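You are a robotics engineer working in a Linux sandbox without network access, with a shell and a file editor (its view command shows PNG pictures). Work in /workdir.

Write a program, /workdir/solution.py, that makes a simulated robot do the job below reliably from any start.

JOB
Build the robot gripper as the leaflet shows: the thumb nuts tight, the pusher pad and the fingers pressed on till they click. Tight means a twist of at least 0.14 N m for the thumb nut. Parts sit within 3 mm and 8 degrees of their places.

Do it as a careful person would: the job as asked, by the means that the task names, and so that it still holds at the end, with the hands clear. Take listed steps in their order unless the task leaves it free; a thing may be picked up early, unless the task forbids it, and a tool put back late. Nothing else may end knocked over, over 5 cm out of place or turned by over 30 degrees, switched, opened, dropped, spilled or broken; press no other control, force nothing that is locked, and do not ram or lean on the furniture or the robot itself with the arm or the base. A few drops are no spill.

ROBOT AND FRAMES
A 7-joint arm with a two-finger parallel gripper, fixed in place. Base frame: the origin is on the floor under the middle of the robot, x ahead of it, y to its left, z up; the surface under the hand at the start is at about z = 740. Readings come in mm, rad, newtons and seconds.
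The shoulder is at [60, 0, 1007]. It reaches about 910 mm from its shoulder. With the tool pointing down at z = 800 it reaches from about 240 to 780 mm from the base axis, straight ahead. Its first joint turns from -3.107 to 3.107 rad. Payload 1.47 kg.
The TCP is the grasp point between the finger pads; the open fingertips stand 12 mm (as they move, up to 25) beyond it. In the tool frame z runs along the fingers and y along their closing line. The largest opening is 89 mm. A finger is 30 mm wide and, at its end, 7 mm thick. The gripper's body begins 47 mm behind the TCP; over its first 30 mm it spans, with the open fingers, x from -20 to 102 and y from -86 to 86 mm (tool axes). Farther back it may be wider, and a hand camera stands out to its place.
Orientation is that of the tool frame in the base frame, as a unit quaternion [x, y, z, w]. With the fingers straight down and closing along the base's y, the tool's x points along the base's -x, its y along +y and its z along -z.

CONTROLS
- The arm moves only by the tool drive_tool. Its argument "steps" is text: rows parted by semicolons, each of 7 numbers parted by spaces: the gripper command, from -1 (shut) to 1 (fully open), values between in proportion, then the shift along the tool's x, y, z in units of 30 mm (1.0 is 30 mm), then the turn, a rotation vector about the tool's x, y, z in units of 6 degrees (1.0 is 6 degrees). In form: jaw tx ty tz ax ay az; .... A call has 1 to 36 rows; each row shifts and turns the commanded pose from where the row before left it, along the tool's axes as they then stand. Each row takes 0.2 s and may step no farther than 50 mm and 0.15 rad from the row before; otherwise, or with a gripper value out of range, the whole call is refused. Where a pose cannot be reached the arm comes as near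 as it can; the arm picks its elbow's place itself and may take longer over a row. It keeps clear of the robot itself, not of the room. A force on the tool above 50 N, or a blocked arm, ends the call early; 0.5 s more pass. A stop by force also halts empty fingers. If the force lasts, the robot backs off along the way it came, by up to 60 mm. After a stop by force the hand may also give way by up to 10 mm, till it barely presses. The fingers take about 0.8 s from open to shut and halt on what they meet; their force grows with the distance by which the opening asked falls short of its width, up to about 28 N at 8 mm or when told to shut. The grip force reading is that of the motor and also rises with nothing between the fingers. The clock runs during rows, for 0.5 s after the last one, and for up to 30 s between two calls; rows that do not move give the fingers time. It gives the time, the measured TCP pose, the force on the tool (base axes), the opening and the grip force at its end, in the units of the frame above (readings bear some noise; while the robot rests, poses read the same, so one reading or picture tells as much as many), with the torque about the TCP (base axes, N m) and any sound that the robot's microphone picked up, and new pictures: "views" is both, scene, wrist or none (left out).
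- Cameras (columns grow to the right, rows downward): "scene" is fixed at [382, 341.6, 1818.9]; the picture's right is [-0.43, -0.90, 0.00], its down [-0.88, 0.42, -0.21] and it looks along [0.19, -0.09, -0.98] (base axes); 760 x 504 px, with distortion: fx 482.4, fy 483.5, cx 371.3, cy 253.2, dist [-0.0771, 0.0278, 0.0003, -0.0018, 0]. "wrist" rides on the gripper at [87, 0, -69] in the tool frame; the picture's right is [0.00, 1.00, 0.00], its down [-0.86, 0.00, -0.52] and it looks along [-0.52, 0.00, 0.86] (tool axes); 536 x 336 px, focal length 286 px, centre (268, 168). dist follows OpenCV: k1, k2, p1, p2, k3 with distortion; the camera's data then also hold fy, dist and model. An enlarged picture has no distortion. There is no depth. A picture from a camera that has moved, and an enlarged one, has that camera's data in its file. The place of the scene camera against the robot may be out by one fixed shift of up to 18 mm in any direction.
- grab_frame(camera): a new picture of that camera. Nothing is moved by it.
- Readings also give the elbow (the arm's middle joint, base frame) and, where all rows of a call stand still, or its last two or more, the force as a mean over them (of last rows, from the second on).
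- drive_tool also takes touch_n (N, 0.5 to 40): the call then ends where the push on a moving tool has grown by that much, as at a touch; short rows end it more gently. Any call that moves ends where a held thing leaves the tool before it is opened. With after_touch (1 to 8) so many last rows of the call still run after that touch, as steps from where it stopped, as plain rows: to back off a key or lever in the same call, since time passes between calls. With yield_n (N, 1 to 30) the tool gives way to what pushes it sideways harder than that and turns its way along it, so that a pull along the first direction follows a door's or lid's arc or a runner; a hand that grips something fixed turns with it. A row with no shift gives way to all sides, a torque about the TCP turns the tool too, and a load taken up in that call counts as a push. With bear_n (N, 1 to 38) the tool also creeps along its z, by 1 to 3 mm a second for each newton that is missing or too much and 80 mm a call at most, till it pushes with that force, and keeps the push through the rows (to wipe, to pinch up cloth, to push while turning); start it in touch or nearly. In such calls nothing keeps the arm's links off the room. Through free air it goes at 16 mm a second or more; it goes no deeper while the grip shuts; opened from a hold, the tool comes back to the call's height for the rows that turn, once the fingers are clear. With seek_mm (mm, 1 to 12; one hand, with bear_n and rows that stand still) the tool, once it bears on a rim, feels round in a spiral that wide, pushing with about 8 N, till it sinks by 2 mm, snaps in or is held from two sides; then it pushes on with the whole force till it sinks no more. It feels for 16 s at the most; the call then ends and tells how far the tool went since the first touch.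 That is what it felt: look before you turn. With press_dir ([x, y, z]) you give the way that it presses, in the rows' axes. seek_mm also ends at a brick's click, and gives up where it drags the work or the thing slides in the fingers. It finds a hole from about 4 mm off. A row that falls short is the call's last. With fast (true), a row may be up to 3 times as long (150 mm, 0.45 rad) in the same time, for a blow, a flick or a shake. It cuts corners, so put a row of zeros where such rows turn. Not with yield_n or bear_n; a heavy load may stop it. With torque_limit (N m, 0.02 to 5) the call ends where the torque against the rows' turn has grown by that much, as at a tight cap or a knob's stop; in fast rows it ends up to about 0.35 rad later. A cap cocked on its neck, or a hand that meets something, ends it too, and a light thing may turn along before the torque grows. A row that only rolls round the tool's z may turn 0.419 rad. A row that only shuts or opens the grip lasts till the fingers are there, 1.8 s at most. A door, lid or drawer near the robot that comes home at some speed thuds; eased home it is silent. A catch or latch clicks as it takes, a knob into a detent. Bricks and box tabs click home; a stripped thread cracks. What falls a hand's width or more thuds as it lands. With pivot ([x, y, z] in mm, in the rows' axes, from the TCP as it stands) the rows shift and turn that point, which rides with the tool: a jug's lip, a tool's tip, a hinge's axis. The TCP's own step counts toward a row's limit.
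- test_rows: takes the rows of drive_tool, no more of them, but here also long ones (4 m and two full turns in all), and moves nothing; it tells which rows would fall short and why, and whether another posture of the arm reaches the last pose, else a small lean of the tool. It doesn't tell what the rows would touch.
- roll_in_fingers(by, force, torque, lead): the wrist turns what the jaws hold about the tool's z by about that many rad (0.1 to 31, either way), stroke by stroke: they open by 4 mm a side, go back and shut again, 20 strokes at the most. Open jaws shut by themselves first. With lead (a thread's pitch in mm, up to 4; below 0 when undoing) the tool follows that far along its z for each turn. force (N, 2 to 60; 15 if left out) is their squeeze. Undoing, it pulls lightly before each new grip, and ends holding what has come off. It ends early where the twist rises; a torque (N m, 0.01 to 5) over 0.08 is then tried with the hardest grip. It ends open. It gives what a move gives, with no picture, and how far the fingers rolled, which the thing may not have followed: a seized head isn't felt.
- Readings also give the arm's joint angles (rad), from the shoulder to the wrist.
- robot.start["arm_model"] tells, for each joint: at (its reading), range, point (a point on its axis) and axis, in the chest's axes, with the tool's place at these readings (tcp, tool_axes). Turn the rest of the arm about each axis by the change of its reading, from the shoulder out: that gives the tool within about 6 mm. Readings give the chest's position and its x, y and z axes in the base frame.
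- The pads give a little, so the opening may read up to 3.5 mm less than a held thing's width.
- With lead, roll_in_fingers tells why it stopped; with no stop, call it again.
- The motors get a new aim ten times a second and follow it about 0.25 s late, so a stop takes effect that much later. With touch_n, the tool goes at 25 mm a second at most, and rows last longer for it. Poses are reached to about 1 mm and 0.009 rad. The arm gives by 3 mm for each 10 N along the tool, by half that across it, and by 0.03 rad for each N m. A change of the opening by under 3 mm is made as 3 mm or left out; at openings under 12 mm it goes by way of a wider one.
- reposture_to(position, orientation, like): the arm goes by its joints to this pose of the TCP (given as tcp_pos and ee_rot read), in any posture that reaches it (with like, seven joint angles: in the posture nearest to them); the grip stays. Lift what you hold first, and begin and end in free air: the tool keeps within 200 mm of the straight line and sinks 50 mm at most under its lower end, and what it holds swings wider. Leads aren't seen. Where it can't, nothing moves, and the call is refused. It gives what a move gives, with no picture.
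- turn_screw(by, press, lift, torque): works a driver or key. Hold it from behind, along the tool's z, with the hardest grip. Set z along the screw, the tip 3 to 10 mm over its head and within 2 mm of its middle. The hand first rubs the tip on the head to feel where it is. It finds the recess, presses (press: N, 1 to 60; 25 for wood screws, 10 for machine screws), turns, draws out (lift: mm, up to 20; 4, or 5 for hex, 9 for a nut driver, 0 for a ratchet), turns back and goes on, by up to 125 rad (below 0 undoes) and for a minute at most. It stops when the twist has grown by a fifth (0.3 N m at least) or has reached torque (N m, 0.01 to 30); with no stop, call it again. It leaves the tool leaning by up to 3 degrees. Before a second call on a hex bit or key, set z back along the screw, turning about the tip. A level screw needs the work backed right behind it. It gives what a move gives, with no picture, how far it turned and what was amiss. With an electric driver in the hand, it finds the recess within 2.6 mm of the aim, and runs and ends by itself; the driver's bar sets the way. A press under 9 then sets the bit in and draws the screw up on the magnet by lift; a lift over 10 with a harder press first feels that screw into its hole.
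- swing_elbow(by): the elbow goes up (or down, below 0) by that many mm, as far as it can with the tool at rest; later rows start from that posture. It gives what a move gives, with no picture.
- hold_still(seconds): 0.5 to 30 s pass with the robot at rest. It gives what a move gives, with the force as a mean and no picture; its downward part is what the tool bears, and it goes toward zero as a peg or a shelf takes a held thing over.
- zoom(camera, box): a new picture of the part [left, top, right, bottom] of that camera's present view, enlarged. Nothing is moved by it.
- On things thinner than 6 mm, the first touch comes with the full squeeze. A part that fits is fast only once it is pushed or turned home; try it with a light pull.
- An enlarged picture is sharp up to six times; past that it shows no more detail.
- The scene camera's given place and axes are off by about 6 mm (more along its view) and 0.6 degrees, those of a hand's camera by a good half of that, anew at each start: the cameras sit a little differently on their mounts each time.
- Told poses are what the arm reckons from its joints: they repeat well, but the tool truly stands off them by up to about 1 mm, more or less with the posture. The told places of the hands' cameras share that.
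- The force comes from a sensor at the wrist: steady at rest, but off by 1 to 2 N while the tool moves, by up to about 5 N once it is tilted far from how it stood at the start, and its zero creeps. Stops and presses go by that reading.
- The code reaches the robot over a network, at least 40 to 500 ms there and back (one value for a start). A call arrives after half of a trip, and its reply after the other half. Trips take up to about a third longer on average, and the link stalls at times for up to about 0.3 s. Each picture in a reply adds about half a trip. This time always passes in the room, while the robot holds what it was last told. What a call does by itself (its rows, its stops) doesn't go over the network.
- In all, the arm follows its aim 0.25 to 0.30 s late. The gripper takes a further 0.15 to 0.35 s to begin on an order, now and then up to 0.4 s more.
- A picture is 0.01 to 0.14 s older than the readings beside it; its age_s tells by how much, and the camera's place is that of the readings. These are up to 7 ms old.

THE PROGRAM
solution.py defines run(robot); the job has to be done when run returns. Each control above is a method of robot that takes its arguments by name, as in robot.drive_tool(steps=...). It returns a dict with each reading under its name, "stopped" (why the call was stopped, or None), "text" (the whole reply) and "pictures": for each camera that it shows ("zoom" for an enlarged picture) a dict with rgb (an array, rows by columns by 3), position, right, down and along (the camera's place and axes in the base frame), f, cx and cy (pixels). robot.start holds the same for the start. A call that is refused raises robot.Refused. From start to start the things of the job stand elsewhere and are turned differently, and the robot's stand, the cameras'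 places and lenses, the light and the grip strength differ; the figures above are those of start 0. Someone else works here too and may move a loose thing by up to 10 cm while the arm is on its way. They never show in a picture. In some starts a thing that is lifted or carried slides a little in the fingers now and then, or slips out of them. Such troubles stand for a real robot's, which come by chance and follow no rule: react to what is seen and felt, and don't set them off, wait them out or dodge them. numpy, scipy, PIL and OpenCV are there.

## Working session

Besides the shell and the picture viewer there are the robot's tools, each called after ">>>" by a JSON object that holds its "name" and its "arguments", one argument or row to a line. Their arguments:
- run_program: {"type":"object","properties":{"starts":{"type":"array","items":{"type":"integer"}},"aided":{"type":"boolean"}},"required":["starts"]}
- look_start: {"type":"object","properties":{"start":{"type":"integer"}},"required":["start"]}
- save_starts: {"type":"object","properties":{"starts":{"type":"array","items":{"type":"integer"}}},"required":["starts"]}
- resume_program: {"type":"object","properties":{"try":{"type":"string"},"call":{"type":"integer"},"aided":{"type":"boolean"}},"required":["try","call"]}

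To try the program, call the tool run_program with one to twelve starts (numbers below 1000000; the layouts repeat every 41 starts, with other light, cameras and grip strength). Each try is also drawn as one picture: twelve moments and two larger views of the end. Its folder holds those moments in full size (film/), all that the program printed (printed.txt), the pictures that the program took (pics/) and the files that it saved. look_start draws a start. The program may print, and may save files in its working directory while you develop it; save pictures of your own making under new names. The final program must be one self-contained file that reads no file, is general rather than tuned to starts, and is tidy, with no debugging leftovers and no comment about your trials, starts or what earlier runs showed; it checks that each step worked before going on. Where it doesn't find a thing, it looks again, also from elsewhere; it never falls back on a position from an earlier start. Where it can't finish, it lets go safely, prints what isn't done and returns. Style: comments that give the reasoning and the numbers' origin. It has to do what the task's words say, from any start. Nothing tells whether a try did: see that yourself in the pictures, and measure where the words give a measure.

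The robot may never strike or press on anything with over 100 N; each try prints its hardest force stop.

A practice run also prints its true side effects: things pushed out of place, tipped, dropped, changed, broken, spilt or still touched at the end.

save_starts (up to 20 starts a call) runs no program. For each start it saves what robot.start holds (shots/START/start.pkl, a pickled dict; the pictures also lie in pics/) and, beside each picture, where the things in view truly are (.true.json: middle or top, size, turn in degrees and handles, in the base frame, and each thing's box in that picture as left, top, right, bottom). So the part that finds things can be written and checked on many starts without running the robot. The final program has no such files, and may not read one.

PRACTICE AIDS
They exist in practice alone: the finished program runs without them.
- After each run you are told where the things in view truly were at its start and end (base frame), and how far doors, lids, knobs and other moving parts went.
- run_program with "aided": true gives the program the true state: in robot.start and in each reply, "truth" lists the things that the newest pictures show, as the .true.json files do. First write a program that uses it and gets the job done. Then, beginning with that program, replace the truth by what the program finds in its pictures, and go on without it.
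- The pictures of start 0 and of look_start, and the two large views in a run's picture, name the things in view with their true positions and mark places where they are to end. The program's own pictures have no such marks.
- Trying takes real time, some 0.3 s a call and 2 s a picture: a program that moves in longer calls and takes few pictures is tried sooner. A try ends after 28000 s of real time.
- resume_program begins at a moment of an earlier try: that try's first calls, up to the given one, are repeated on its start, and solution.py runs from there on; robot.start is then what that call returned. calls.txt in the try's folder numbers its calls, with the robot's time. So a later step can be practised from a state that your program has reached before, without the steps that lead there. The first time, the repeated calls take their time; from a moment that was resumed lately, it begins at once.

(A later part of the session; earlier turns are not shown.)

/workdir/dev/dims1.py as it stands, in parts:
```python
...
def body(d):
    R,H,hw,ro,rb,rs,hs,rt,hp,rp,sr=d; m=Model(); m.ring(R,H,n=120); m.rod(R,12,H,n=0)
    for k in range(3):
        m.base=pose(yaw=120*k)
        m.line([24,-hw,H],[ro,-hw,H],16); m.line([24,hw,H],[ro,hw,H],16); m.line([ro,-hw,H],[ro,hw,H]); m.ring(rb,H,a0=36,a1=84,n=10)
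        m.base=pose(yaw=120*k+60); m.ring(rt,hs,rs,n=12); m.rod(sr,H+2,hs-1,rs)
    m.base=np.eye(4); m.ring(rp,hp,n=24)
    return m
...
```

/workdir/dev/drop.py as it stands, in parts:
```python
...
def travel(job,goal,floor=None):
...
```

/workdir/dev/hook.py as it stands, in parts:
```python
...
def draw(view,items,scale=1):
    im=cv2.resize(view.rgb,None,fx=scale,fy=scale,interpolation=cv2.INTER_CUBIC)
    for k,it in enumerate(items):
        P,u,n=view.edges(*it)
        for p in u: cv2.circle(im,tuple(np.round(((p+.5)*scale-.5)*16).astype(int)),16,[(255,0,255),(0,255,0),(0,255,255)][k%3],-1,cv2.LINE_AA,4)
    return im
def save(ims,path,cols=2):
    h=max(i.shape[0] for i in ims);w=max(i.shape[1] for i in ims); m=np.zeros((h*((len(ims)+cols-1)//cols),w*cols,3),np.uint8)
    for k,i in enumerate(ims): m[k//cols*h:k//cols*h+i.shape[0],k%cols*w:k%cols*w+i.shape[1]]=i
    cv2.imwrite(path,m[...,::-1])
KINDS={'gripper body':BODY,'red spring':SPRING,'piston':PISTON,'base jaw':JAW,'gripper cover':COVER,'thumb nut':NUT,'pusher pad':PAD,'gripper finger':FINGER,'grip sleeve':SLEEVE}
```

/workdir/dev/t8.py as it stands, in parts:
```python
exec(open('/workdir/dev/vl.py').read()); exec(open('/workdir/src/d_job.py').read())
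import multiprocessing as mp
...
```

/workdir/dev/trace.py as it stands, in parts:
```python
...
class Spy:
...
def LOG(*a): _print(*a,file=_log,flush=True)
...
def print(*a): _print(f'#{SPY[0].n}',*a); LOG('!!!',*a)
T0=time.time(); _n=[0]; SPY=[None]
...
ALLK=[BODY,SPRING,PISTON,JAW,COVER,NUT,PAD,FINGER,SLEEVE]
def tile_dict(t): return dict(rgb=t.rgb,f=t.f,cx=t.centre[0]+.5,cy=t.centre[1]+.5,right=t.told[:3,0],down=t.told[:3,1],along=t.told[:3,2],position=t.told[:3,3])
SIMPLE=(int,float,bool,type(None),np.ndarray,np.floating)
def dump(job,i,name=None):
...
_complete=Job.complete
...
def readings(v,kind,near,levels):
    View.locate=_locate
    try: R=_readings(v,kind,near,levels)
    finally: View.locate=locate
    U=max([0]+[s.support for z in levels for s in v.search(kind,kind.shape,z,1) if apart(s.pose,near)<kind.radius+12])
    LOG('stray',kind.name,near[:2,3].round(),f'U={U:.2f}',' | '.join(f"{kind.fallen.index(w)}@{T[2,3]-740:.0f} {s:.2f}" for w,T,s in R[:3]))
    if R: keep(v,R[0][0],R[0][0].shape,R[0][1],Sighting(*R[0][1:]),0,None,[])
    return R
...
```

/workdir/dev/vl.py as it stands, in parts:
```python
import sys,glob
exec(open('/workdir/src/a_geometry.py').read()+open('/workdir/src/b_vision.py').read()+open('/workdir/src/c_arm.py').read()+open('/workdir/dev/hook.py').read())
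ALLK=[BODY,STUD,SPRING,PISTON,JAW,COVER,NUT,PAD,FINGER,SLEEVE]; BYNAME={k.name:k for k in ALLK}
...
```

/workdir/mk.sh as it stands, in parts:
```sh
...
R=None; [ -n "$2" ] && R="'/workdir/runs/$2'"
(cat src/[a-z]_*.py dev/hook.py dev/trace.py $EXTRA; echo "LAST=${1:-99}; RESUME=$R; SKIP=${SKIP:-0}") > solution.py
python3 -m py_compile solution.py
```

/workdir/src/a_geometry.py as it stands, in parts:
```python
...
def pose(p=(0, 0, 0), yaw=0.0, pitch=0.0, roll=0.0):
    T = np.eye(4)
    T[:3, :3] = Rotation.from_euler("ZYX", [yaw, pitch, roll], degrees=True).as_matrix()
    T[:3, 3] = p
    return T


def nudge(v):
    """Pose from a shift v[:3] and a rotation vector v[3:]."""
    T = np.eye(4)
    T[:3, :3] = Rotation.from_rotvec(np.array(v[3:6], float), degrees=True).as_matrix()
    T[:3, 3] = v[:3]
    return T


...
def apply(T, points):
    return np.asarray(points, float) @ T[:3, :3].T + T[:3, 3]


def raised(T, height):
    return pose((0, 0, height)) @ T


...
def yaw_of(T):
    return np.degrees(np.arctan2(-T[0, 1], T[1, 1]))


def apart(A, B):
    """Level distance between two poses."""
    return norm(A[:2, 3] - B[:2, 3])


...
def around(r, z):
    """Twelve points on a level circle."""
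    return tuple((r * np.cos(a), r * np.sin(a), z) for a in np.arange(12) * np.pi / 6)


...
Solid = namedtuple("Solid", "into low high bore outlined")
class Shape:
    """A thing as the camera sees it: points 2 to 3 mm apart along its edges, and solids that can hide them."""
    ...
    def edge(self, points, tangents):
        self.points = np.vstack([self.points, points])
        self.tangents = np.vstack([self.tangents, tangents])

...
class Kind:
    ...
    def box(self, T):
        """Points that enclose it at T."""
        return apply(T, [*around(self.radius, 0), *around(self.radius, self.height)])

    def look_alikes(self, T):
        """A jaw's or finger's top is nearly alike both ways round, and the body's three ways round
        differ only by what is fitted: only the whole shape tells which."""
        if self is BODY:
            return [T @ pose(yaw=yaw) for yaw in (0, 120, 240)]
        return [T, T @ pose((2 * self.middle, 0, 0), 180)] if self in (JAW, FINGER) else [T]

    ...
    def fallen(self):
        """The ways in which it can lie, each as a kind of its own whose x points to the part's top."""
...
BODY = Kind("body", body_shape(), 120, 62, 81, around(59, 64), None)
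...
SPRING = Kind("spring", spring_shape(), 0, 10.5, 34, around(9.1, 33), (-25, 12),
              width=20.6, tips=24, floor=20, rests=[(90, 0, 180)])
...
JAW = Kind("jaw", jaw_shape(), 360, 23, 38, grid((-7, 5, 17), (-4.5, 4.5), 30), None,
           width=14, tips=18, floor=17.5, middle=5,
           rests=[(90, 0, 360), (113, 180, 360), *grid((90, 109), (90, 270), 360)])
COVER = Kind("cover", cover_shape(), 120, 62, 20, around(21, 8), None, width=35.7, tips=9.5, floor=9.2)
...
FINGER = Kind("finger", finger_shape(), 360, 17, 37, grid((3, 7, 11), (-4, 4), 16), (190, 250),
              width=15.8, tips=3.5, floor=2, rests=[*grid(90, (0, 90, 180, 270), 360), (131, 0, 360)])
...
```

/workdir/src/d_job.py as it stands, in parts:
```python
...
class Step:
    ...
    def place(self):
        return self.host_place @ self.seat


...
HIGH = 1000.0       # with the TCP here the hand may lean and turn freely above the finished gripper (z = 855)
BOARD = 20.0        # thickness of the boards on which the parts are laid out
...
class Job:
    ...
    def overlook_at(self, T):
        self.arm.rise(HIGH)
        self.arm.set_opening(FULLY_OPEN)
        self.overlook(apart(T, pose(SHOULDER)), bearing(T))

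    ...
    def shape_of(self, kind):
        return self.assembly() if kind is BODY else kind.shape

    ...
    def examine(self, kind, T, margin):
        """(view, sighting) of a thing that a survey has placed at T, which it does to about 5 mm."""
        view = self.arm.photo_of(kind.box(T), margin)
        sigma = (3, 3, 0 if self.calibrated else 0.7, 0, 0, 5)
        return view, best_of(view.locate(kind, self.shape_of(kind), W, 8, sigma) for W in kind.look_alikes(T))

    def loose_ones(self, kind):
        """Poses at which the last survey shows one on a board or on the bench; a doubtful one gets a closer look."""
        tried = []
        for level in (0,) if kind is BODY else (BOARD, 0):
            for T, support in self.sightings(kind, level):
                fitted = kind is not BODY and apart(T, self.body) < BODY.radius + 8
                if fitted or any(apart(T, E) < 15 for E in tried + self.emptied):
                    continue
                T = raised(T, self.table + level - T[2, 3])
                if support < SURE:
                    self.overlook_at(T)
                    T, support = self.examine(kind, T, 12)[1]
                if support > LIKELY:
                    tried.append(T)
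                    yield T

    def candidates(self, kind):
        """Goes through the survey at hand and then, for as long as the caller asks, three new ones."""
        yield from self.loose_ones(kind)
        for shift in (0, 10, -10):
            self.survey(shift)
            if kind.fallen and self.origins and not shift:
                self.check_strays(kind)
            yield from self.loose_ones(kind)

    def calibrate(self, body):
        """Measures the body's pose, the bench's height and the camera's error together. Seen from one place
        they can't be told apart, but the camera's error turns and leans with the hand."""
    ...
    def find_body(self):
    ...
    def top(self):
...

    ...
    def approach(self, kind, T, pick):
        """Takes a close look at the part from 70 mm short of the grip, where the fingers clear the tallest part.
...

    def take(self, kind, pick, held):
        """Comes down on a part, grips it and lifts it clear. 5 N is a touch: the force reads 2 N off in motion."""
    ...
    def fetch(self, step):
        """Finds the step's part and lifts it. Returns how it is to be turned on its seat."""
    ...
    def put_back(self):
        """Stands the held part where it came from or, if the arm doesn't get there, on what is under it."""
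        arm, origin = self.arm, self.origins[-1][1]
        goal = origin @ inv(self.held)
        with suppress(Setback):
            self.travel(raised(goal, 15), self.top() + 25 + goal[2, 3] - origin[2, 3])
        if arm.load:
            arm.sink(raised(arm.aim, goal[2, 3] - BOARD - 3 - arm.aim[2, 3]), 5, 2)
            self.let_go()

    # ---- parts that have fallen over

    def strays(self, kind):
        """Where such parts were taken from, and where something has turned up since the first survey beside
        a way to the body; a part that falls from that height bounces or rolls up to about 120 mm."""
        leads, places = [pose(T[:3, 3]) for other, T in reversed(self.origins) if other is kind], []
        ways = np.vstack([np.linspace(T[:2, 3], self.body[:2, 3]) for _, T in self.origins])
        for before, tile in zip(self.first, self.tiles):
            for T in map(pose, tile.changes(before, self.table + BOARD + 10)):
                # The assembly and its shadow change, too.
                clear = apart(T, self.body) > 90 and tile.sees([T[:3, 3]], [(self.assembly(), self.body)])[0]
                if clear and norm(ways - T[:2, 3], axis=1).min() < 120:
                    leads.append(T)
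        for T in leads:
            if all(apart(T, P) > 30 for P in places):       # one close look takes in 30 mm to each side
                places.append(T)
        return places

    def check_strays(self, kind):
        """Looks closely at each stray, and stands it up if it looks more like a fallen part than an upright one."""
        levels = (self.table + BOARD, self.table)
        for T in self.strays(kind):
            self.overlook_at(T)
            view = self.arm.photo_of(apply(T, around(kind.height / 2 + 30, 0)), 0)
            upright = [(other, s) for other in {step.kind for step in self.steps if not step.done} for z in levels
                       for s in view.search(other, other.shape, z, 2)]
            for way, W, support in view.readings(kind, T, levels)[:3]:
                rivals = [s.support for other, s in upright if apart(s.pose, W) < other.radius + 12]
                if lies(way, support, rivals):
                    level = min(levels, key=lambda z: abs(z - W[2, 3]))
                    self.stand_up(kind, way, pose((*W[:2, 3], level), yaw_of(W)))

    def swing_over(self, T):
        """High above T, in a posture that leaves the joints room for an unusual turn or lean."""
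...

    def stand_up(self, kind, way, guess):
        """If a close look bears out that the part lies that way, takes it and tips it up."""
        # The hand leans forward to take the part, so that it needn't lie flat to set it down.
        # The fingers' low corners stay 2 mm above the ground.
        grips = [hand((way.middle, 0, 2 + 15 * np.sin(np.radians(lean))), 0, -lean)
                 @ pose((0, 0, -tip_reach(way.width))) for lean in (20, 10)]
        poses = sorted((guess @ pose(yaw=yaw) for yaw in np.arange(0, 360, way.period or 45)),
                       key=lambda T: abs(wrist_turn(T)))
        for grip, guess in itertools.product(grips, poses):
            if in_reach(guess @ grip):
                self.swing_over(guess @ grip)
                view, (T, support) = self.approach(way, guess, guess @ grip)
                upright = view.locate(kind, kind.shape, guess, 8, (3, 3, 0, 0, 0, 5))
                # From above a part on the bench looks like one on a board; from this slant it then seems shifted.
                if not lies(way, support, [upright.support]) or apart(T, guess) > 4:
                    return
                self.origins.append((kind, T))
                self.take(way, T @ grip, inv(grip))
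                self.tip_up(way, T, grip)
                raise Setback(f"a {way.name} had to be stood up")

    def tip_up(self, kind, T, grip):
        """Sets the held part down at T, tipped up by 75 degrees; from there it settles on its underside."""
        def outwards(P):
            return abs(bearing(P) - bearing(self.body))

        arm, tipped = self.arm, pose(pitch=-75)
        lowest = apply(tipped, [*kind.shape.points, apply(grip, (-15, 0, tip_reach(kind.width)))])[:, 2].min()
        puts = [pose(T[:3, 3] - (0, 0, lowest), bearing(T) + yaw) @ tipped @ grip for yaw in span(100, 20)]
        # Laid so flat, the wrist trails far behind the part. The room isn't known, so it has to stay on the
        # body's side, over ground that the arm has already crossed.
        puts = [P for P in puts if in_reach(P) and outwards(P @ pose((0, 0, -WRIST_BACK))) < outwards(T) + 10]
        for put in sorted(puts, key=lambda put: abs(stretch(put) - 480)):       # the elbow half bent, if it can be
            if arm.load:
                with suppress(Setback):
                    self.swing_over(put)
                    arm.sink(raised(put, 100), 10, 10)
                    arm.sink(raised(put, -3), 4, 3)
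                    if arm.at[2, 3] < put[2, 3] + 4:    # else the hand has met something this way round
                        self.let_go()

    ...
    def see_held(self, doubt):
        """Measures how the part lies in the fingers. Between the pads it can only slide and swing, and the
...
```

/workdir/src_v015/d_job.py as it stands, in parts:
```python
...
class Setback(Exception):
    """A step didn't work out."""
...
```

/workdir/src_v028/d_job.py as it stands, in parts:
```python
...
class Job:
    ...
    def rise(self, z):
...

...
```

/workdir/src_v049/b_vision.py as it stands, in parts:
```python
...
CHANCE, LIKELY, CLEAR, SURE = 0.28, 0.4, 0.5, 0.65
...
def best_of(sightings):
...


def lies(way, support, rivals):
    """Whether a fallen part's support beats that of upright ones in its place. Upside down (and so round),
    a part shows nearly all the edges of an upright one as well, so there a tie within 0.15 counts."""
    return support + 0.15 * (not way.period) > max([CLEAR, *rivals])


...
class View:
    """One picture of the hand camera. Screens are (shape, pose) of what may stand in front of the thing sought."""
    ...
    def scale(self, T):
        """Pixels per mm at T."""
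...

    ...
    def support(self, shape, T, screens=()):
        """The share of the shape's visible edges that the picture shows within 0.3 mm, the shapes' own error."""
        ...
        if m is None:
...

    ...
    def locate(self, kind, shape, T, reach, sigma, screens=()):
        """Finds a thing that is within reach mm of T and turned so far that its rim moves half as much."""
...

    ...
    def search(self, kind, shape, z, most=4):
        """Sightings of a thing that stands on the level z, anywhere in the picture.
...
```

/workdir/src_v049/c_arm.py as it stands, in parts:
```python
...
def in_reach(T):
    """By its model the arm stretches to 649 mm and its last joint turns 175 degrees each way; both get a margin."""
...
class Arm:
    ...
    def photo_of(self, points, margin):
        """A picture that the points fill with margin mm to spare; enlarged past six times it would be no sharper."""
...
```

```bash
cd /workdir && cat > dev/ld.py <<'E'
import sys,types,json,pickle,glob,re
src=''.join(open(f'/workdir/src/{n}').read() for n in('a_geometry.py','b_vision.py','c_arm.py','d_job.py'))+open('/workdir/dev/hook.py').read()
m=types.ModuleType('m'); sys.modules['m']=m; exec(src,m.__dict__); globals().update({k:v for k,v in m.__dict__.items() if k[:2]!='__'})
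BYNAME={k.name:k for k in KINDS.values()}
def unplain(d):
    s=Shape(); s.points,s.tangents,s.solids=d['points'],d['tangents'],[Solid(*x) for x in d['solids']]; return s
def vload(path):
    d=pickle.load(open(path,'rb')); t=d['told']
    v=View(dict(rgb=d['rgb'],f=d['f'],cx=d['centre'][0]+.5,cy=d['centre'][1]+.5,right=t[:3,0],down=t[:3,1],along=t[:3,2],position=t[:3,3]),inv(t)@d['camera'])
    v.screens=[(unplain(a),b) for a,b in d['screens']]; return v,d
E
cat > /tmp/lv.py <<'E'
exec(open('/workdir/dev/ld.py').read())
import collections
R=collections.defaultdict(list); rng=np.random.default_rng(0)
for f in sorted(glob.glob('/workdir/runs/05[01]*/trace.txt'))[:7]:
    L=open(f).read().split('\n')
    for i,l in enumerate(L):
        if l.startswith('  plan wrist') and L[i-1].startswith('  v'):
            n=int(L[i-1][3:6]); v,d=vload(f[:-9]+f'v{n:03d}.pkl'); k=BYNAME[d['kind']]
            if k in(JAW,FINGER):
                d2=pickle.load(open(f[:-9]+f'v{n-1:03d}.pkl','rb'))
                d=max((d,d2),key=lambda d:v.support(k.shape,d['pose']))
            T=d['pose']; eye=v.camera[:3,3]; mid=apply(T,(0,0,k.height/2)); out=[v.support(k.shape,T)]
            for dz in (20,-20):
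                W=pose((mid-eye)/(mid-eye)[2]*dz)@T      # worst case: on the same ray
                out.append(v.locate(k,k.shape,W,8,(3,3,0,0,0,5)).support)
            W=pose((*rng.uniform(-5,5,2),20))@T; out.append(v.locate(k,k.shape,W,8,(3,3,0,0,0,5)).support)
            R[k.name].append(out)
for k,r in R.items():
    r=np.array(r); print(k,len(r),'true min',r[:,0].min().round(2),'max wrong',r[:,1:].max(0),'median',np.median(r[:,1:],0),'min margin',(r[:,0]-r[:,1:3].max(1)).min().round(2))
E
python3 /tmp/lv.py
```

```text
spring 7 true min 0.66 max wrong [0.46 0.66 0.48] median [0.37 0.47 0.34] min margin 0.16
piston 7 true min 0.66 max wrong [0.23 0.24 0.26] median [0.17 0.22 0.23] min margin 0.45
jaw 18 true min 0.52 max wrong [0.28 0.36 0.28] median [0.24 0.28 0.24] min margin 0.25
cover 5 true min 0.74 max wrong [0.13 0.21 0.13] median [0.12 0.17 0.1 ] min margin 0.53
thumb nut 17 true min 0.68 max wrong [0.29 0.26 0.3 ] median [0.22 0.19 0.21] min margin 0.45
pusher pad 7 true min 0.4 max wrong [0.44 0.29 0.45] median [0.22 0.25 0.19] min margin -0.04
finger 18 true min 0.67 max wrong [0.39 0.36 0.33] median [0.32 0.3  0.25] min margin 0.35
sleeve 16 true min 0.87 max wrong [0.3  0.35 0.29] median [0.27 0.32 0.25] min margin 0.53
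```

```bash
cd /workdir && cat > /tmp/sp.py <<'E'
exec(open('/workdir/dev/ld.py').read())
ims=[]; way=SPRING.fallen[0]
def fill(v,T,mm):
    n=2*int(mm*v.scale(T)/2)+1
    v.image=cv2.morphologyEx(v.image,cv2.MORPH_OPEN,cv2.getStructuringElement(cv2.MORPH_ELLIPSE,(n,n)))
for s,n,true in ((106,8,(578,-1,741.2)),(106,26,(578,-1,741.2)),(106,25,(578,-1,741.2)),(103,8,(661,355,761.2)),(103,15,(661,355,761.2)),(103,20,(661,355,761.2)),(103,11,None)):
    for mm in (0,4,6):
        v,d=vload(f'/workdir/runs/051_start{s}/v{n:03d}.pkl')
        if mm: fill(v,pose(true) if true else d['pose'],mm)
        if true:
            R=v.readings(SPRING,pose(true),(761.2,741.2))
            print(s,n,mm,' | '.join(f'{T[:3,3].round(1)} {yaw_of(T):.0f} {su:.2f}' for w,T,su in R[:3])); T=R[0][1] if R else pose(true)
        else:
            T,su=v.locate(way,way.shape,d['T'],8,(3,3,0,0,0,5)); print(s,n,mm,T[:3,3],yaw_of(T),su)
        if mm==6 and n in (8,11,26,20):
            v.rgb=np.clip((v.image/16)**2-8,0,255).astype(np.uint8); ims.append(draw(v,[(way.shape,T)]))
save(ims,'/tmp/m.png',3)
E
python3 /tmp/sp.py
```

```text
106 8 0 [569.7  -4.6 761.3] -127 0.56 | [576.9  -0.8 741.2] 154 0.41
106 8 4 [568.1  -4.  741.2] -129 0.64 | [576.5  -0.8 761.1] 154 0.37
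106 8 6 [569.1  -3.7 741.2] -115 0.49 | [577.3  -2.2 760.8] 157 0.37
106 26 0 [576.3   0.  740.9] 157 0.49 | [576.2  -6.2 761.3] -112 0.41
106 26 4 [578.6  -7.9 761.4] -110 0.46 | [569.6  -3.6 741.3] -116 0.46
106 26 6 [569.8  -3.6 741.2] -115 0.47 | [578.6  -7.6 761.1] -112 0.43
106 25 0 [575.7  -1.6 761. ] 153 0.56 | [576.1  -0.3 741.2] 155 0.50
106 25 4 [576.2  -0.1 741.2] 154 0.47 | [576.2  -0.5 761.2] 152 0.45
106 25 6 [575.7  -1.4 761.1] 153 0.55 | [576.2  -0.  741.3] 154 0.47
103 8 0 [663.  355.1 741.3] 47 0.72 | [662.7 354.5 761.5] 46 0.53
103 8 4 [663.1 355.1 740.9] 46 0.63 | [662.6 354.4 761.2] 46 0.47
103 8 6 [663.  355.1 741. ] 46 0.61 | [662.6 354.4 761.2] 46 0.49
103 15 0 [663.  355.1 741.3] 47 0.71 | [661.2 345.7 761.3] 134 0.51
103 15 4 [663.5 354.7 740.9] 46 0.62 | [668.7 352.1 761.1] 136 0.36
103 15 6 [663.5 354.8 740.9] 46 0.59 | [670.4 354.1 761.2] 136 0.41
103 20 0 [668.9 343.4 741.2] -135 0.54 | [671.1 346.5 741.4] -133 0.53 | [661.9 355.  761.3] -130 0.52
103 20 4 [671.3 346.6 741.1] 47 0.66 | [661.8 355.4 761.4] 48 0.64
103 20 6 [661.9 355.3 761.4] 47 0.64 | [671.8 346.1 741.3] 47 0.59
103 11 0 [661.91 353.38 761.17] -135.20036119614943 0.6116108894348145
103 11 4 [661.82 353.23 761.17] -135.17246794966653 0.4019898474216461
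103 11 6 [661.81 353.25 761.17] -135.32753622698934 0.386719286441803
```

View /tmp/m.png

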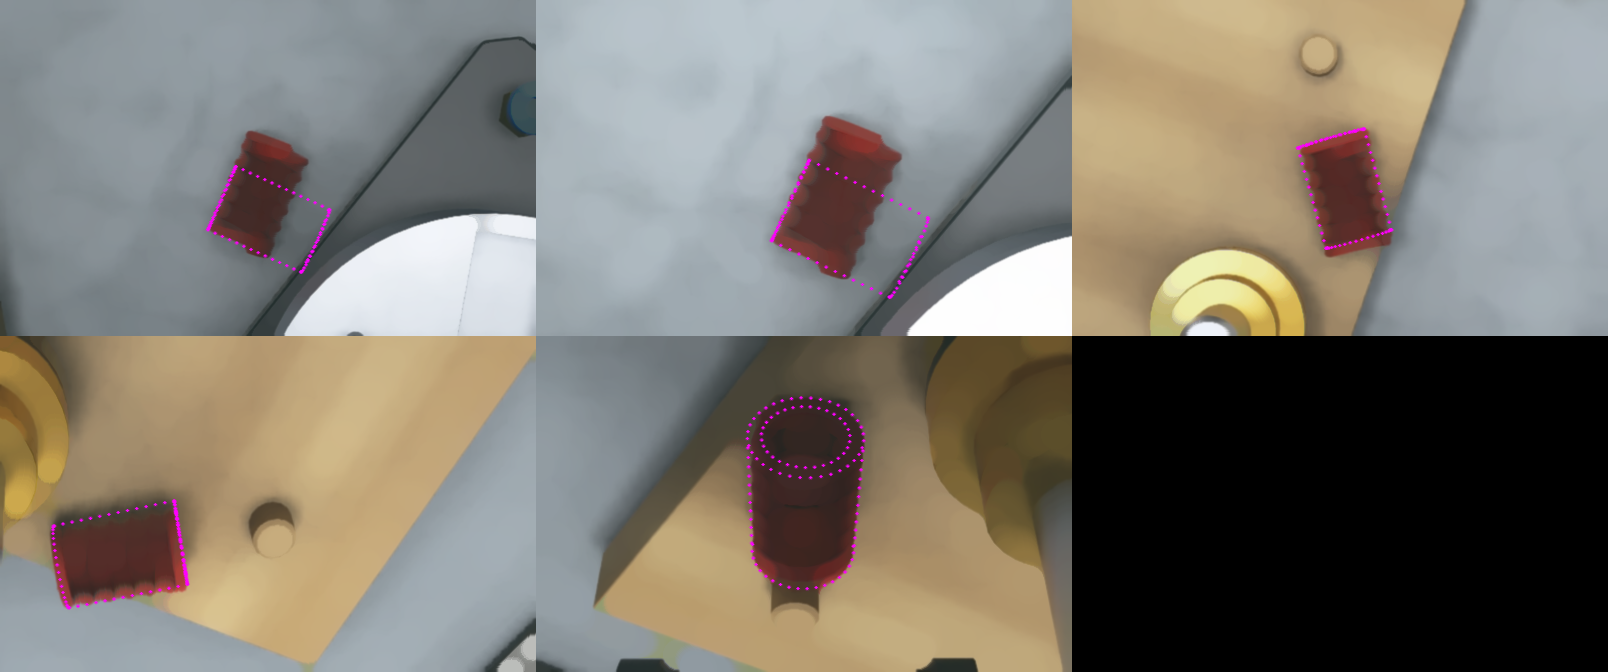

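```bash
cd /workdir && cat > /tmp/cv.py <<'E'
exec(open('/workdir/dev/ld.py').read())
import time
ims=[]
for s,c,true in((85,195,(500,316)),(89,234,(586,259))):
    st=pickle.load(open(f'/workdir/runs/051_start{s}/retry{c}.pkl','rb')); table=st['job']['table']
    fs=[f for f in sorted(glob.glob(f'/workdir/runs/051_start{s}/pics/*_zoom.json'))]
    tiles=[]
    for f in fs:
        d=json.load(open(f))
        if abs(d['f']-456)<3: d['rgb']=cv2.imread(f[:-4]+'png')[...,::-1].copy(); tiles.append(View(d,st['arm']['correction']))
    for k,v in enumerate(tiles[11:]):
        for T,su in v.search(COVER,COVER.shape,table+30,1):
            t0=time.time()
            R=[]
            for a in np.arange(0,360,45):
                W=T@nudge((0,0,0,12*np.cos(np.radians(a)),12*np.sin(np.radians(a)),0))
                R.append(v.locate(COVER,COVER.shape,W,8,(3,3,5,4,4,5)))
            W,s2=best_of(R)
            print(s,k,T[:3,3].round(1),round(su,2),'->',apply(W,(0,0,10)).round(1),'tilt %.1f'%np.degrees(np.arccos(W[2,2])),round(yaw_of(W)%120),round(s2,2),'%.1fs'%(time.time()-t0))
            if s2>.5 and sum(1 for i in ims)<(3 if s==85 else 6): ims.append(draw(v,[(COVER.shape,W)]))
save(ims,'/tmp/m.png',3)
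E
python3 /tmp/cv.py
```

```text
85 1 [570.8  81.  771.1] 0.17 -> [569.5  77.5 778.5] tilt 18.2 12 0.22 0.4s
85 2 [ 460.4 -164.6  771.1] 0.07 -> [ 460.8 -164.9  781.5] tilt 11.5 22 0.11 0.4s
85 6 [554.8 440.4 770.5] 0.4 -> [556.4 441.3 771.5] tilt 0.6 17 0.83 0.4s
85 7 [558.2 441.8 770.5] 0.41 -> [556.7 441.5 771.9] tilt 1.1 17 0.81 0.4s
85 8 [831.4  57.6 771.1] 0.27 -> [832.8  55.6 777.9] tilt 12.2 105 0.35 0.4s
85 10 [ 599.1 -351.8  771.2] 0.09 -> [ 597.5 -351.   783.2] tilt 13.6 47 0.12 0.4s
85 12 [490.   12.8 771.1] 0.16 -> [490.1  12.8 782.1] tilt 7.3 113 0.21 0.4s
85 13 [ 435.3 -327.4  771.2] 0.07 -> [ 435.1 -321.1  782.8] tilt 11.1 92 0.11 0.5s
85 14 [ 440.4 -326.4  771.2] 0.08 -> [ 443.2 -323.   789.1] tilt 12.5 77 0.13 0.4s
85 17 [555.  440.7 770.4] 0.42 -> [556.6 441.3 771.6] tilt 0.6 17 0.81 0.4s
85 18 [557.4 442.2 770.8] 0.36 -> [556.5 441.5 771.8] tilt 0.9 17 0.81 0.4s
85 19 [831.4  54.8 771.2] 0.27 -> [832.   56.9 777.1] tilt 13.4 107 0.35 0.4s
85 21 [ 598.7 -351.5  771.2] 0.08 -> [ 597.6 -350.3  784. ] tilt 13.6 52 0.1 0.4s
85 22 [500.7 315.8 771. ] 0.49 -> [500.2 315.2 783.1] tilt 12.1 3 0.87 0.5s
85 23 [488.   62.8 771.2] 0.37 -> [489.2  62.6 786.3] tilt 4.6 76 0.46 0.5s
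85 24 [ 435.4 -324.7  771.2] 0.07 -> [ 434.  -321.1  781.3] tilt 14.0 90 0.11 0.5s
85 25 [ 440.5 -326.2  771.2] 0.09 -> [ 443.3 -322.9  789.4] tilt 11.7 79 0.12 0.5s
85 27 [500.3 317.  770.9] 0.39 -> [499.6 315.7 784.4] tilt 12.7 3 0.89 0.4s
85 28 [499.8 315.4 771.7] 0.45 -> [499.3 315.2 784.3] tilt 12.8 3 0.9 0.4s
85 30 [832.7  57.2 771.1] 0.27 -> [833.1  55.2 777.5] tilt 14.4 107 0.33 0.5s
85 32 [ 599.  -352.1  771.2] 0.08 -> [ 598.3 -351.3  786.6] tilt 13.8 69 0.11 0.4s
85 34 [492.8  10.5 771.1] 0.18 -> [495.2  10.5 782.3] tilt 8.9 107 0.22 0.5s
85 35 [492.3  65.9 771.1] 0.33 -> [489.5  69.2 784.5] tilt 12.0 78 0.49 0.4s
85 36 [ 465.5 -164.7  771.1] 0.09 -> [ 464.9 -164.   778.6] tilt 7.6 115 0.12 0.4s
85 37 [526.5  70.4 771.2] 0.16 -> [519.2  76.3 780.5] tilt 11.8 46 0.23 0.5s
85 38 [501.3 317.3 771.4] 0.5 -> [500.  315.9 784.9] tilt 12.3 3 0.84 0.4s
85 39 [498.9 314.4 771.2] 0.33 -> [499.3 314.6 784. ] tilt 12.8 3 0.89 0.4s
85 40 [500.5 312.5 771.2] 0.37 -> [499.1 314.8 784.6] tilt 12.5 3 0.87 0.4s
85 41 [497.9 315.7 771.3] 0.42 -> [499.1 315.9 784.2] tilt 12.4 3 0.89 0.4s
85 43 [ 622.8 -184.8  771.2] 0.07 -> [ 621.5 -184.9  784.2] tilt 12.8 16 0.1 0.4s
85 44 [510.5  95.4 771.2] 0.17 -> [511.6  95.6 784.9] tilt 17.5 91 0.21 0.4s
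85 45 [ 460.1 -155.2  771.2] 0.08 -> [ 463.4 -152.9  781.2] tilt 19.5 28 0.14 0.5s
85 46 [ 445.1 -245.4  771.2] 0.1 -> [ 453.  -251.7  776.4] tilt 13.1 20 0.13 0.4s
85 47 [ 435.4 -331.2  771.2] 0.09 -> [ 435.6 -332.   779.3] tilt 10.7 94 0.12 0.5s
85 48 [487.9  71.8 771.1] 0.4 -> [488.4  76.6 780.9] tilt 16.3 78 0.45 0.3s
85 49 [490.  104.1 771.2] 0.17 -> [488.6  98.4 781.6] tilt 9.6 42 0.26 0.4s
85 50 [500.7 317.2 771.1] 0.44 -> [499.8 315.3 784.3] tilt 12.6 3 0.87 0.4s
85 51 [498.3 315.5 771.4] 0.47 -> [499.  315.6 784.2] tilt 12.6 3 0.89 0.5s
85 53 [ 622.7 -184.   771.2] 0.07 -> [ 621.1 -183.7  783.6] tilt 13.8 18 0.1 0.4s
89 0 [490.1 226.4 772.4] 0.11 -> [491.7 225.6 779.5] tilt 8.7 85 0.14 0.5s
89 1 [513.4 -30.3 772.5] 0.21 -> [514.9 -30.8 789.5] tilt 10.0 81 0.32 0.4s
89 2 [515.6 -20.7 772.6] 0.25 -> [513.6 -19.2 792.9] tilt 14.1 80 0.38 0.4s
89 4 [508.7 -28.4 772.5] 0.26 -> [509.3 -25.2 784.4] tilt 16.9 87 0.45 0.4s
89 5 [646.4 331.  772. ] 0.48 -> [647.3 333.9 774. ] tilt 0.4 110 0.87 0.4s
89 6 [641.9 335.6 772. ] 0.47 -> [646.1 334.2 772.7] tilt 0.3 110 0.87 0.4s
89 7 [644.4 338.  771.9] 0.46 -> [645.7 334.8 772.9] tilt 0.5 110 0.88 0.5s
89 8 [648.8 332.3 771.8] 0.47 -> [647.2 334.4 773.8] tilt 0.5 110 0.86 0.4s
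89 13 [432.6 -61.  772.5] 0.14 -> [434.  -62.5 781. ] tilt 11.2 75 0.14 0.4s
89 14 [475.8 -44.3 772.4] 0.14 -> [478.8 -47.9 782.9] tilt 13.1 53 0.22 0.4s
89 15 [ 465.2 -390.3  772.5] 0.06 -> [ 463.9 -389.7  783. ] tilt 10.0 83 0.09 0.4s
89 16 [550.7 -48.2 772.4] 0.17 -> [549.3 -49.1 788.5] tilt 11.3 76 0.22 0.4s
89 17 [646.3 331.1 772. ] 0.5 -> [647.3 334.2 773.4] tilt 0.3 110 0.87 0.4s
89 18 [642.  335.3 772.1] 0.49 -> [646.3 333.9 772.8] tilt 0.6 110 0.87 0.3s
89 19 [644.4 337.7 771.9] 0.45 -> [645.7 334.5 772.8] tilt 0.5 110 0.88 0.4s
89 20 [648.8 332.1 771.8] 0.44 -> [647.2 334.4 773.4] tilt 0.6 110 0.86 0.4s
89 24 [514.6 -39.3 772.8] 0.33 -> [513.4 -30.1 797.9] tilt 8.0 81 0.41 0.4s
89 25 [518.7 -22.1 772.5] 0.27 -> [515.1 -23.  792.2] tilt 8.8 86 0.41 0.4s
89 26 [ 465.1 -393.2  772.4] 0.07 -> [ 464.1 -389.4  783.3] tilt 11.2 82 0.1 0.4s
89 27 [554.9 -34.4 772.5] 0.15 -> [554.3 -35.7 786.9] tilt 8.7 16 0.2 0.4s
89 28 [646.2 331.4 772. ] 0.5 -> [647.2 334.4 773.7] tilt 0.1 110 0.87 0.4s
89 29 [642.1 335.3 772. ] 0.49 -> [646.1 333.9 773.1] tilt 0.2 110 0.87 0.3s
89 30 [644.5 337.6 771.9] 0.46 -> [645.8 334.3 772.9] tilt 0.4 110 0.88 0.4s
89 31 [648.9 332.4 771.9] 0.45 -> [647.2 334.6 773.2] tilt 0.6 110 0.86 0.4s
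89 34 [580.3 258.  772.5] 0.31 -> [587.2 259.8 782.6] tilt 8.8 106 0.9 0.3s
89 35 [433.8 -62.4 772.4] 0.1 -> [434.  -63.5 780.4] tilt 9.8 29 0.17 0.4s
89 36 [519.3 -23.7 772.5] 0.32 -> [514.9 -22.8 791.5] tilt 9.5 86 0.46 0.4s
89 38 [554.7 -34.3 772.5] 0.17 -> [553.4 -35.6 780.8] tilt 10.6 17 0.21 0.4s
89 39 [587.1 260.2 772.4] 0.54 -> [588.  260.2 782.7] tilt 9.0 106 0.89 0.4s
89 40 [587.4 259.4 772.6] 0.43 -> [587.  259.8 781.7] tilt 9.0 106 0.89 0.4s
89 41 [583.8 264.6 772.3] 0.52 -> [585.9 261.9 783.9] tilt 9.2 106 0.97 0.4s
89 42 [587.9 260.3 772.3] 0.62 -> [588.3 260.5 784. ] tilt 7.1 106 0.77 0.4s
89 47 [477.2 -42.4 772.4] 0.18 -> [477.6 -41.2 790.9] tilt 9.9 42 0.24 0.4s
89 49 [505.4 -36.6 772.8] 0.38 -> [512.3 -31.6 793.4] tilt 9.4 84 0.5 0.5s
89 50 [586.8 260.2 772.5] 0.52 -> [587.6 260.1 782.6] tilt 9.2 106 0.87 0.4s
89 53 [586.3 260.8 772.5] 0.57 -> [587.4 260.7 782.7] tilt 9.2 106 0.89 0.4s
89 54 [590.1 260.4 772.7] 0.57 -> [588.6 260.4 782.9] tilt 8.5 105 0.89 0.5s
89 57 [515.  -33.8 772.4] 0.39 -> [513.6 -31.9 795.3] tilt 5.2 89 0.41 0.4s
89 60 [467.5 -39.5 772.4] 0.28 -> [467.1 -39.7 782.1] tilt 10.7 36 0.29 0.4s
89 61 [587.6 259.7 772.1] 0.36 -> [588.4 260.1 782.7] tilt 8.9 106 0.91 0.4s
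89 62 [587.3 259.7 772.7] 0.51 -> [587.4 259.8 782. ] tilt 9.0 106 0.9 0.5s
89 63 [586.5 261.1 772.2] 0.55 -> [586.8 260.9 782.4] tilt 9.0 106 0.87 0.5s
89 64 [589.8 260.5 772.5] 0.49 -> [588.4 260.4 782.7] tilt 8.8 106 0.89 0.4s
```

```bash
cd /workdir && python3 - <<'E'
def rep(s,a,b):
    assert s.count(a)==1,(s.count(a),a); return s.replace(a,b)
p='src/b_vision.py'; s=open(p).read()
s=rep(s,'''def lies(way, support, rivals):
    """Whether a fallen part's support beats that of upright ones in its place. Upside down (and so round),
    a part shows nearly all the edges of an upright one as well, so there a tie within 0.15 counts."""
    return support + 0.15 * (not way.period) > max([CLEAR, *rivals])
''','''def lies(way, support, *rivals):
    """Whether a fallen part's support beats that of upright ones in its place. Upside down (and so round),
    a part shows nearly all the edges of an upright one as well, so there a tie within 0.15 counts."""
    return support + 0.15 * (not way.period) > max(rivals)
''')
open(p,'w').write(s)
p='src/d_job.py'; s=open(p).read()
s=rep(s,'''        """(view, sighting) of a thing that a survey has placed at T, which it does to about 5 mm."""
        view = self.arm.photo_of(kind.box(T), margin)
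        sigma = (3, 3, 0 if self.calibrated else 0.7, 0, 0, 5)
        return view, best_of(view.locate(kind, self.shape_of(kind), W, 8, sigma) for W in kind.look_alikes(T))
''','''        """(view, sighting) of a thing that a survey has placed at T, which it does to about 5 mm.
        From that far, one on the bench looks much like one on a board, so the lower level is tried as well."""
        view = self.arm.photo_of(kind.box(T), margin)
        sigma = (3, 3, 0 if self.calibrated else 0.7, 0, 0, 5)
        drops = (0, BOARD) if T[2, 3] > self.table + BOARD - 1 else (0,)
        return view, best_of(view.locate(kind, self.shape_of(kind), raised(W, -drop), 8, sigma)
                             for W in kind.look_alikes(T) for drop in drops)
''')
s=rep(s,'''        tried = []
        for level''','''        for level''')
s=rep(s,"for E in tried + self.emptied","for E in self.emptied")
s=rep(s,'''                if support > LIKELY:
                    tried.append(T)
                    yield T
''','''                if support > CLEAR:
                    yield T
''')
s=rep(s,'''                self.check_strays(kind)
            yield from self.loose_ones(kind)
''','''                self.check_strays(kind)
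            yield from self.loose_ones(kind)
            if kind is COVER:
                yield from self.propped_up(kind)
''')
s=rep(s,'''    # ---- parts that have fallen over

''','''    # ---- parts that have fallen

    def propped_up(self, kind):
        """The cover is so wide that it tends to come down with one side on another part or on a board's edge.
        On something 16 to 20 mm high it slants by about 12 degrees, and its middle is raised by 10 mm."""
        free = (3, 3, 5, 4, 4, 5)
        found = [tile.locate(kind, kind.shape, T @ nudge((0, 0, 0, *slant)), 8, free)
                 for tile, level in itertools.product(self.tiles, (BOARD, 0))
                 for T, _ in tile.search(kind, kind.shape, self.table + level + 10, 1)
                 for slant in around(12, 0)[::2] if apart(T, self.body) > BODY.radius + 8]
        if found and (seen := best_of(found)).support > SURE:
            self.overlook_at(seen.pose)
            yield self.arm.photo_of(kind.box(seen.pose), 8).locate(kind, kind.shape, seen.pose, 4, free).pose

''')
s=rep(s,"in reversed(self.origins) if other is kind], []","in self.origins[::-1] if other in (kind, *kind.fallen)], []")
s=rep(s,"if lies(way, support, rivals):","if lies(way, support, LIKELY, *rivals):")
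a=s.index("        for grip, guess in itertools.product(grips, poses):"); b=s.index("    def tip_up")
s=s[:a]+'''        options = [(grip, T) for grip in grips for T in poses if in_reach(T @ grip)]
        if not options:
            return
        # If this place has been tried before, a neighbour may have stood in the hand's way.
        grip, guess = options[sum(other is way and apart(T, guess) < 10 for other, T in self.origins) % len(options)]
        self.swing_over(guess @ grip)
        view, (T, support) = self.approach(way, guess, guess @ grip)
        upright = view.locate(kind, kind.shape, raised(guess, T[2, 3] - guess[2, 3]), 8, (3, 3, 0, 0, 0, 5))
        # Were it on another level than is thought, it would seem shifted from this slant.
        if lies(way, support, CLEAR, upright.support) and apart(T, guess) < 4:
            self.origins.append((way, T))
            self.take(way, T @ grip, inv(grip))
            self.tip_up(way, T, grip)
            raise Setback(f"a {way.name} had to be stood up")

'''+s[b:]
s=rep(s,"def stand_up(self, kind, way, guess):","def stand_up(self, kind, way, guess):")
open(p,'w').write(s)
p='dev/trace.py'; s=open(p).read()
s=s.replace("SIMPLE=(","ALLK+=[w for k in ALLK for w in k.fallen]\nSIMPLE=(")
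open(p,'w').write(s)
E
awk 'length>120{print FILENAME": "FNR}' src/*; grep -n "def strays" -A6 src/d_job.py
cat >> dev/drop.py <<'E'
PDROP=0.8; FR=(0.0,0.6)
# per start: the first half (spring to cover), or the small parts alone, which need only be taken and put back
MODE=[None]
_attempt3=Job.attempt
def attempt3(job,s,again):
    if MODE[0] is None: MODE[0]=int(RNG[0].random()*100)
    if job.body is None: job.find_body()
    job.fetch(s); a=job.arm
    seat=job.body@s.place; hover=raised(seat,job.top()+60-seat[2,3])@inv(job.held)
    if s not in DROPPED:
        hover=pose(hover[:3,3]-a.aim[:3,3])@a.aim
        job.travel(hover,hover[2,3])
    job.see_held(False)
    print('GOT',s.kind.name); job.put_back(); job.tiles,job.leads=[],{}
E
cat > dev/drop2.py <<'E'

# ---- take, drop, find again, take, put back; nothing is assembled
Job.attempt=attempt3; PDROP=1.0
def run(robot):
    SPY[0]=Spy(robot); job=Job(SPY[0])
    rng=RNG[0]=np.random.default_rng(int(abs(robot.start['tcp_pos'][0]*1000+robot.start['tcp_pos'][1]*77)))
    for i in ORDER:
        s=CUR[0]=job.steps[i]; LOG(f'=== step {i} {s.kind.name} at call {SPY[0].n} real {int(time.time()-T0)}')
        if time.time()-T0>1500: break
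        try: _complete(job,s)
        except DeadEnd as e: print('DEADEND',e)
        s.done=False
    job.arm.rise(HIGH)
ORDER=[0,5,9,1]
E
EXTRA="dev/drop.py dev/drop2.py" ./mk.sh
```

```text
356:    def strays(self, kind):
357-        """Where such parts were taken from, and where something has turned up since the first survey beside
358-        a way to the body; a part that falls from that height bounces or rolls up to about 120 mm."""
359-        leads, places = [pose(T[:3, 3]) for other, T in self.origins[::-1] if other in (kind, *kind.fallen)], []
360-        ways = np.vstack([np.linspace(T[:2, 3], self.body[:2, 3]) for _, T in self.origins])
361-        for before, tile in zip(self.first, self.tiles):
362-            for T in map(pose, tile.changes(before, self.table + BOARD + 10)):
```

```bash
cd /workdir && python3 - <<'E'
p='src/d_job.py'; s=open(p).read()
a='''                if support > CLEAR:
                    yield T
'''
assert s.count(a)==1
s=s.replace(a,'''                if support > (LIKELY if kind is BODY else CLEAR):       # the body is never touched on this alone
                    yield T
''')
open(p,'w').write(s)
E
cat > dev/drop2.py <<'E'

# ---- either the first half with drops, or small parts: take, drop, find again, take, put back
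def run(robot):
    global PDROP
    SPY[0]=Spy(robot); job=Job(SPY[0])
    rng=RNG[0]=np.random.default_rng(int(abs(robot.start['tcp_pos'][0]*1000+robot.start['tcp_pos'][1]*77)))
    small=rng.random()<0.5
    if small: Job.attempt=attempt3
    for i in ([6,10,13,7,11,14,8,12,15] if small else range(6)):
        s=CUR[0]=job.steps[i]; LOG(f'=== step {i} {s.kind.name} at call {SPY[0].n} real {int(time.time()-T0)}')
        PDROP=0.35 if s.kind is JAW else 1
        if time.time()-T0>1700: break
        try: _complete(job,s)
        except DeadEnd as e:
            print('DEADEND',e)
            if not small:
                if s.kind is not SPRING: break
                s.done=True
        if small: s.done=False
    job.arm.rise(HIGH)
E
EXTRA="dev/drop.py dev/drop2.py" ./mk.sh
```

```text
(no output)
```

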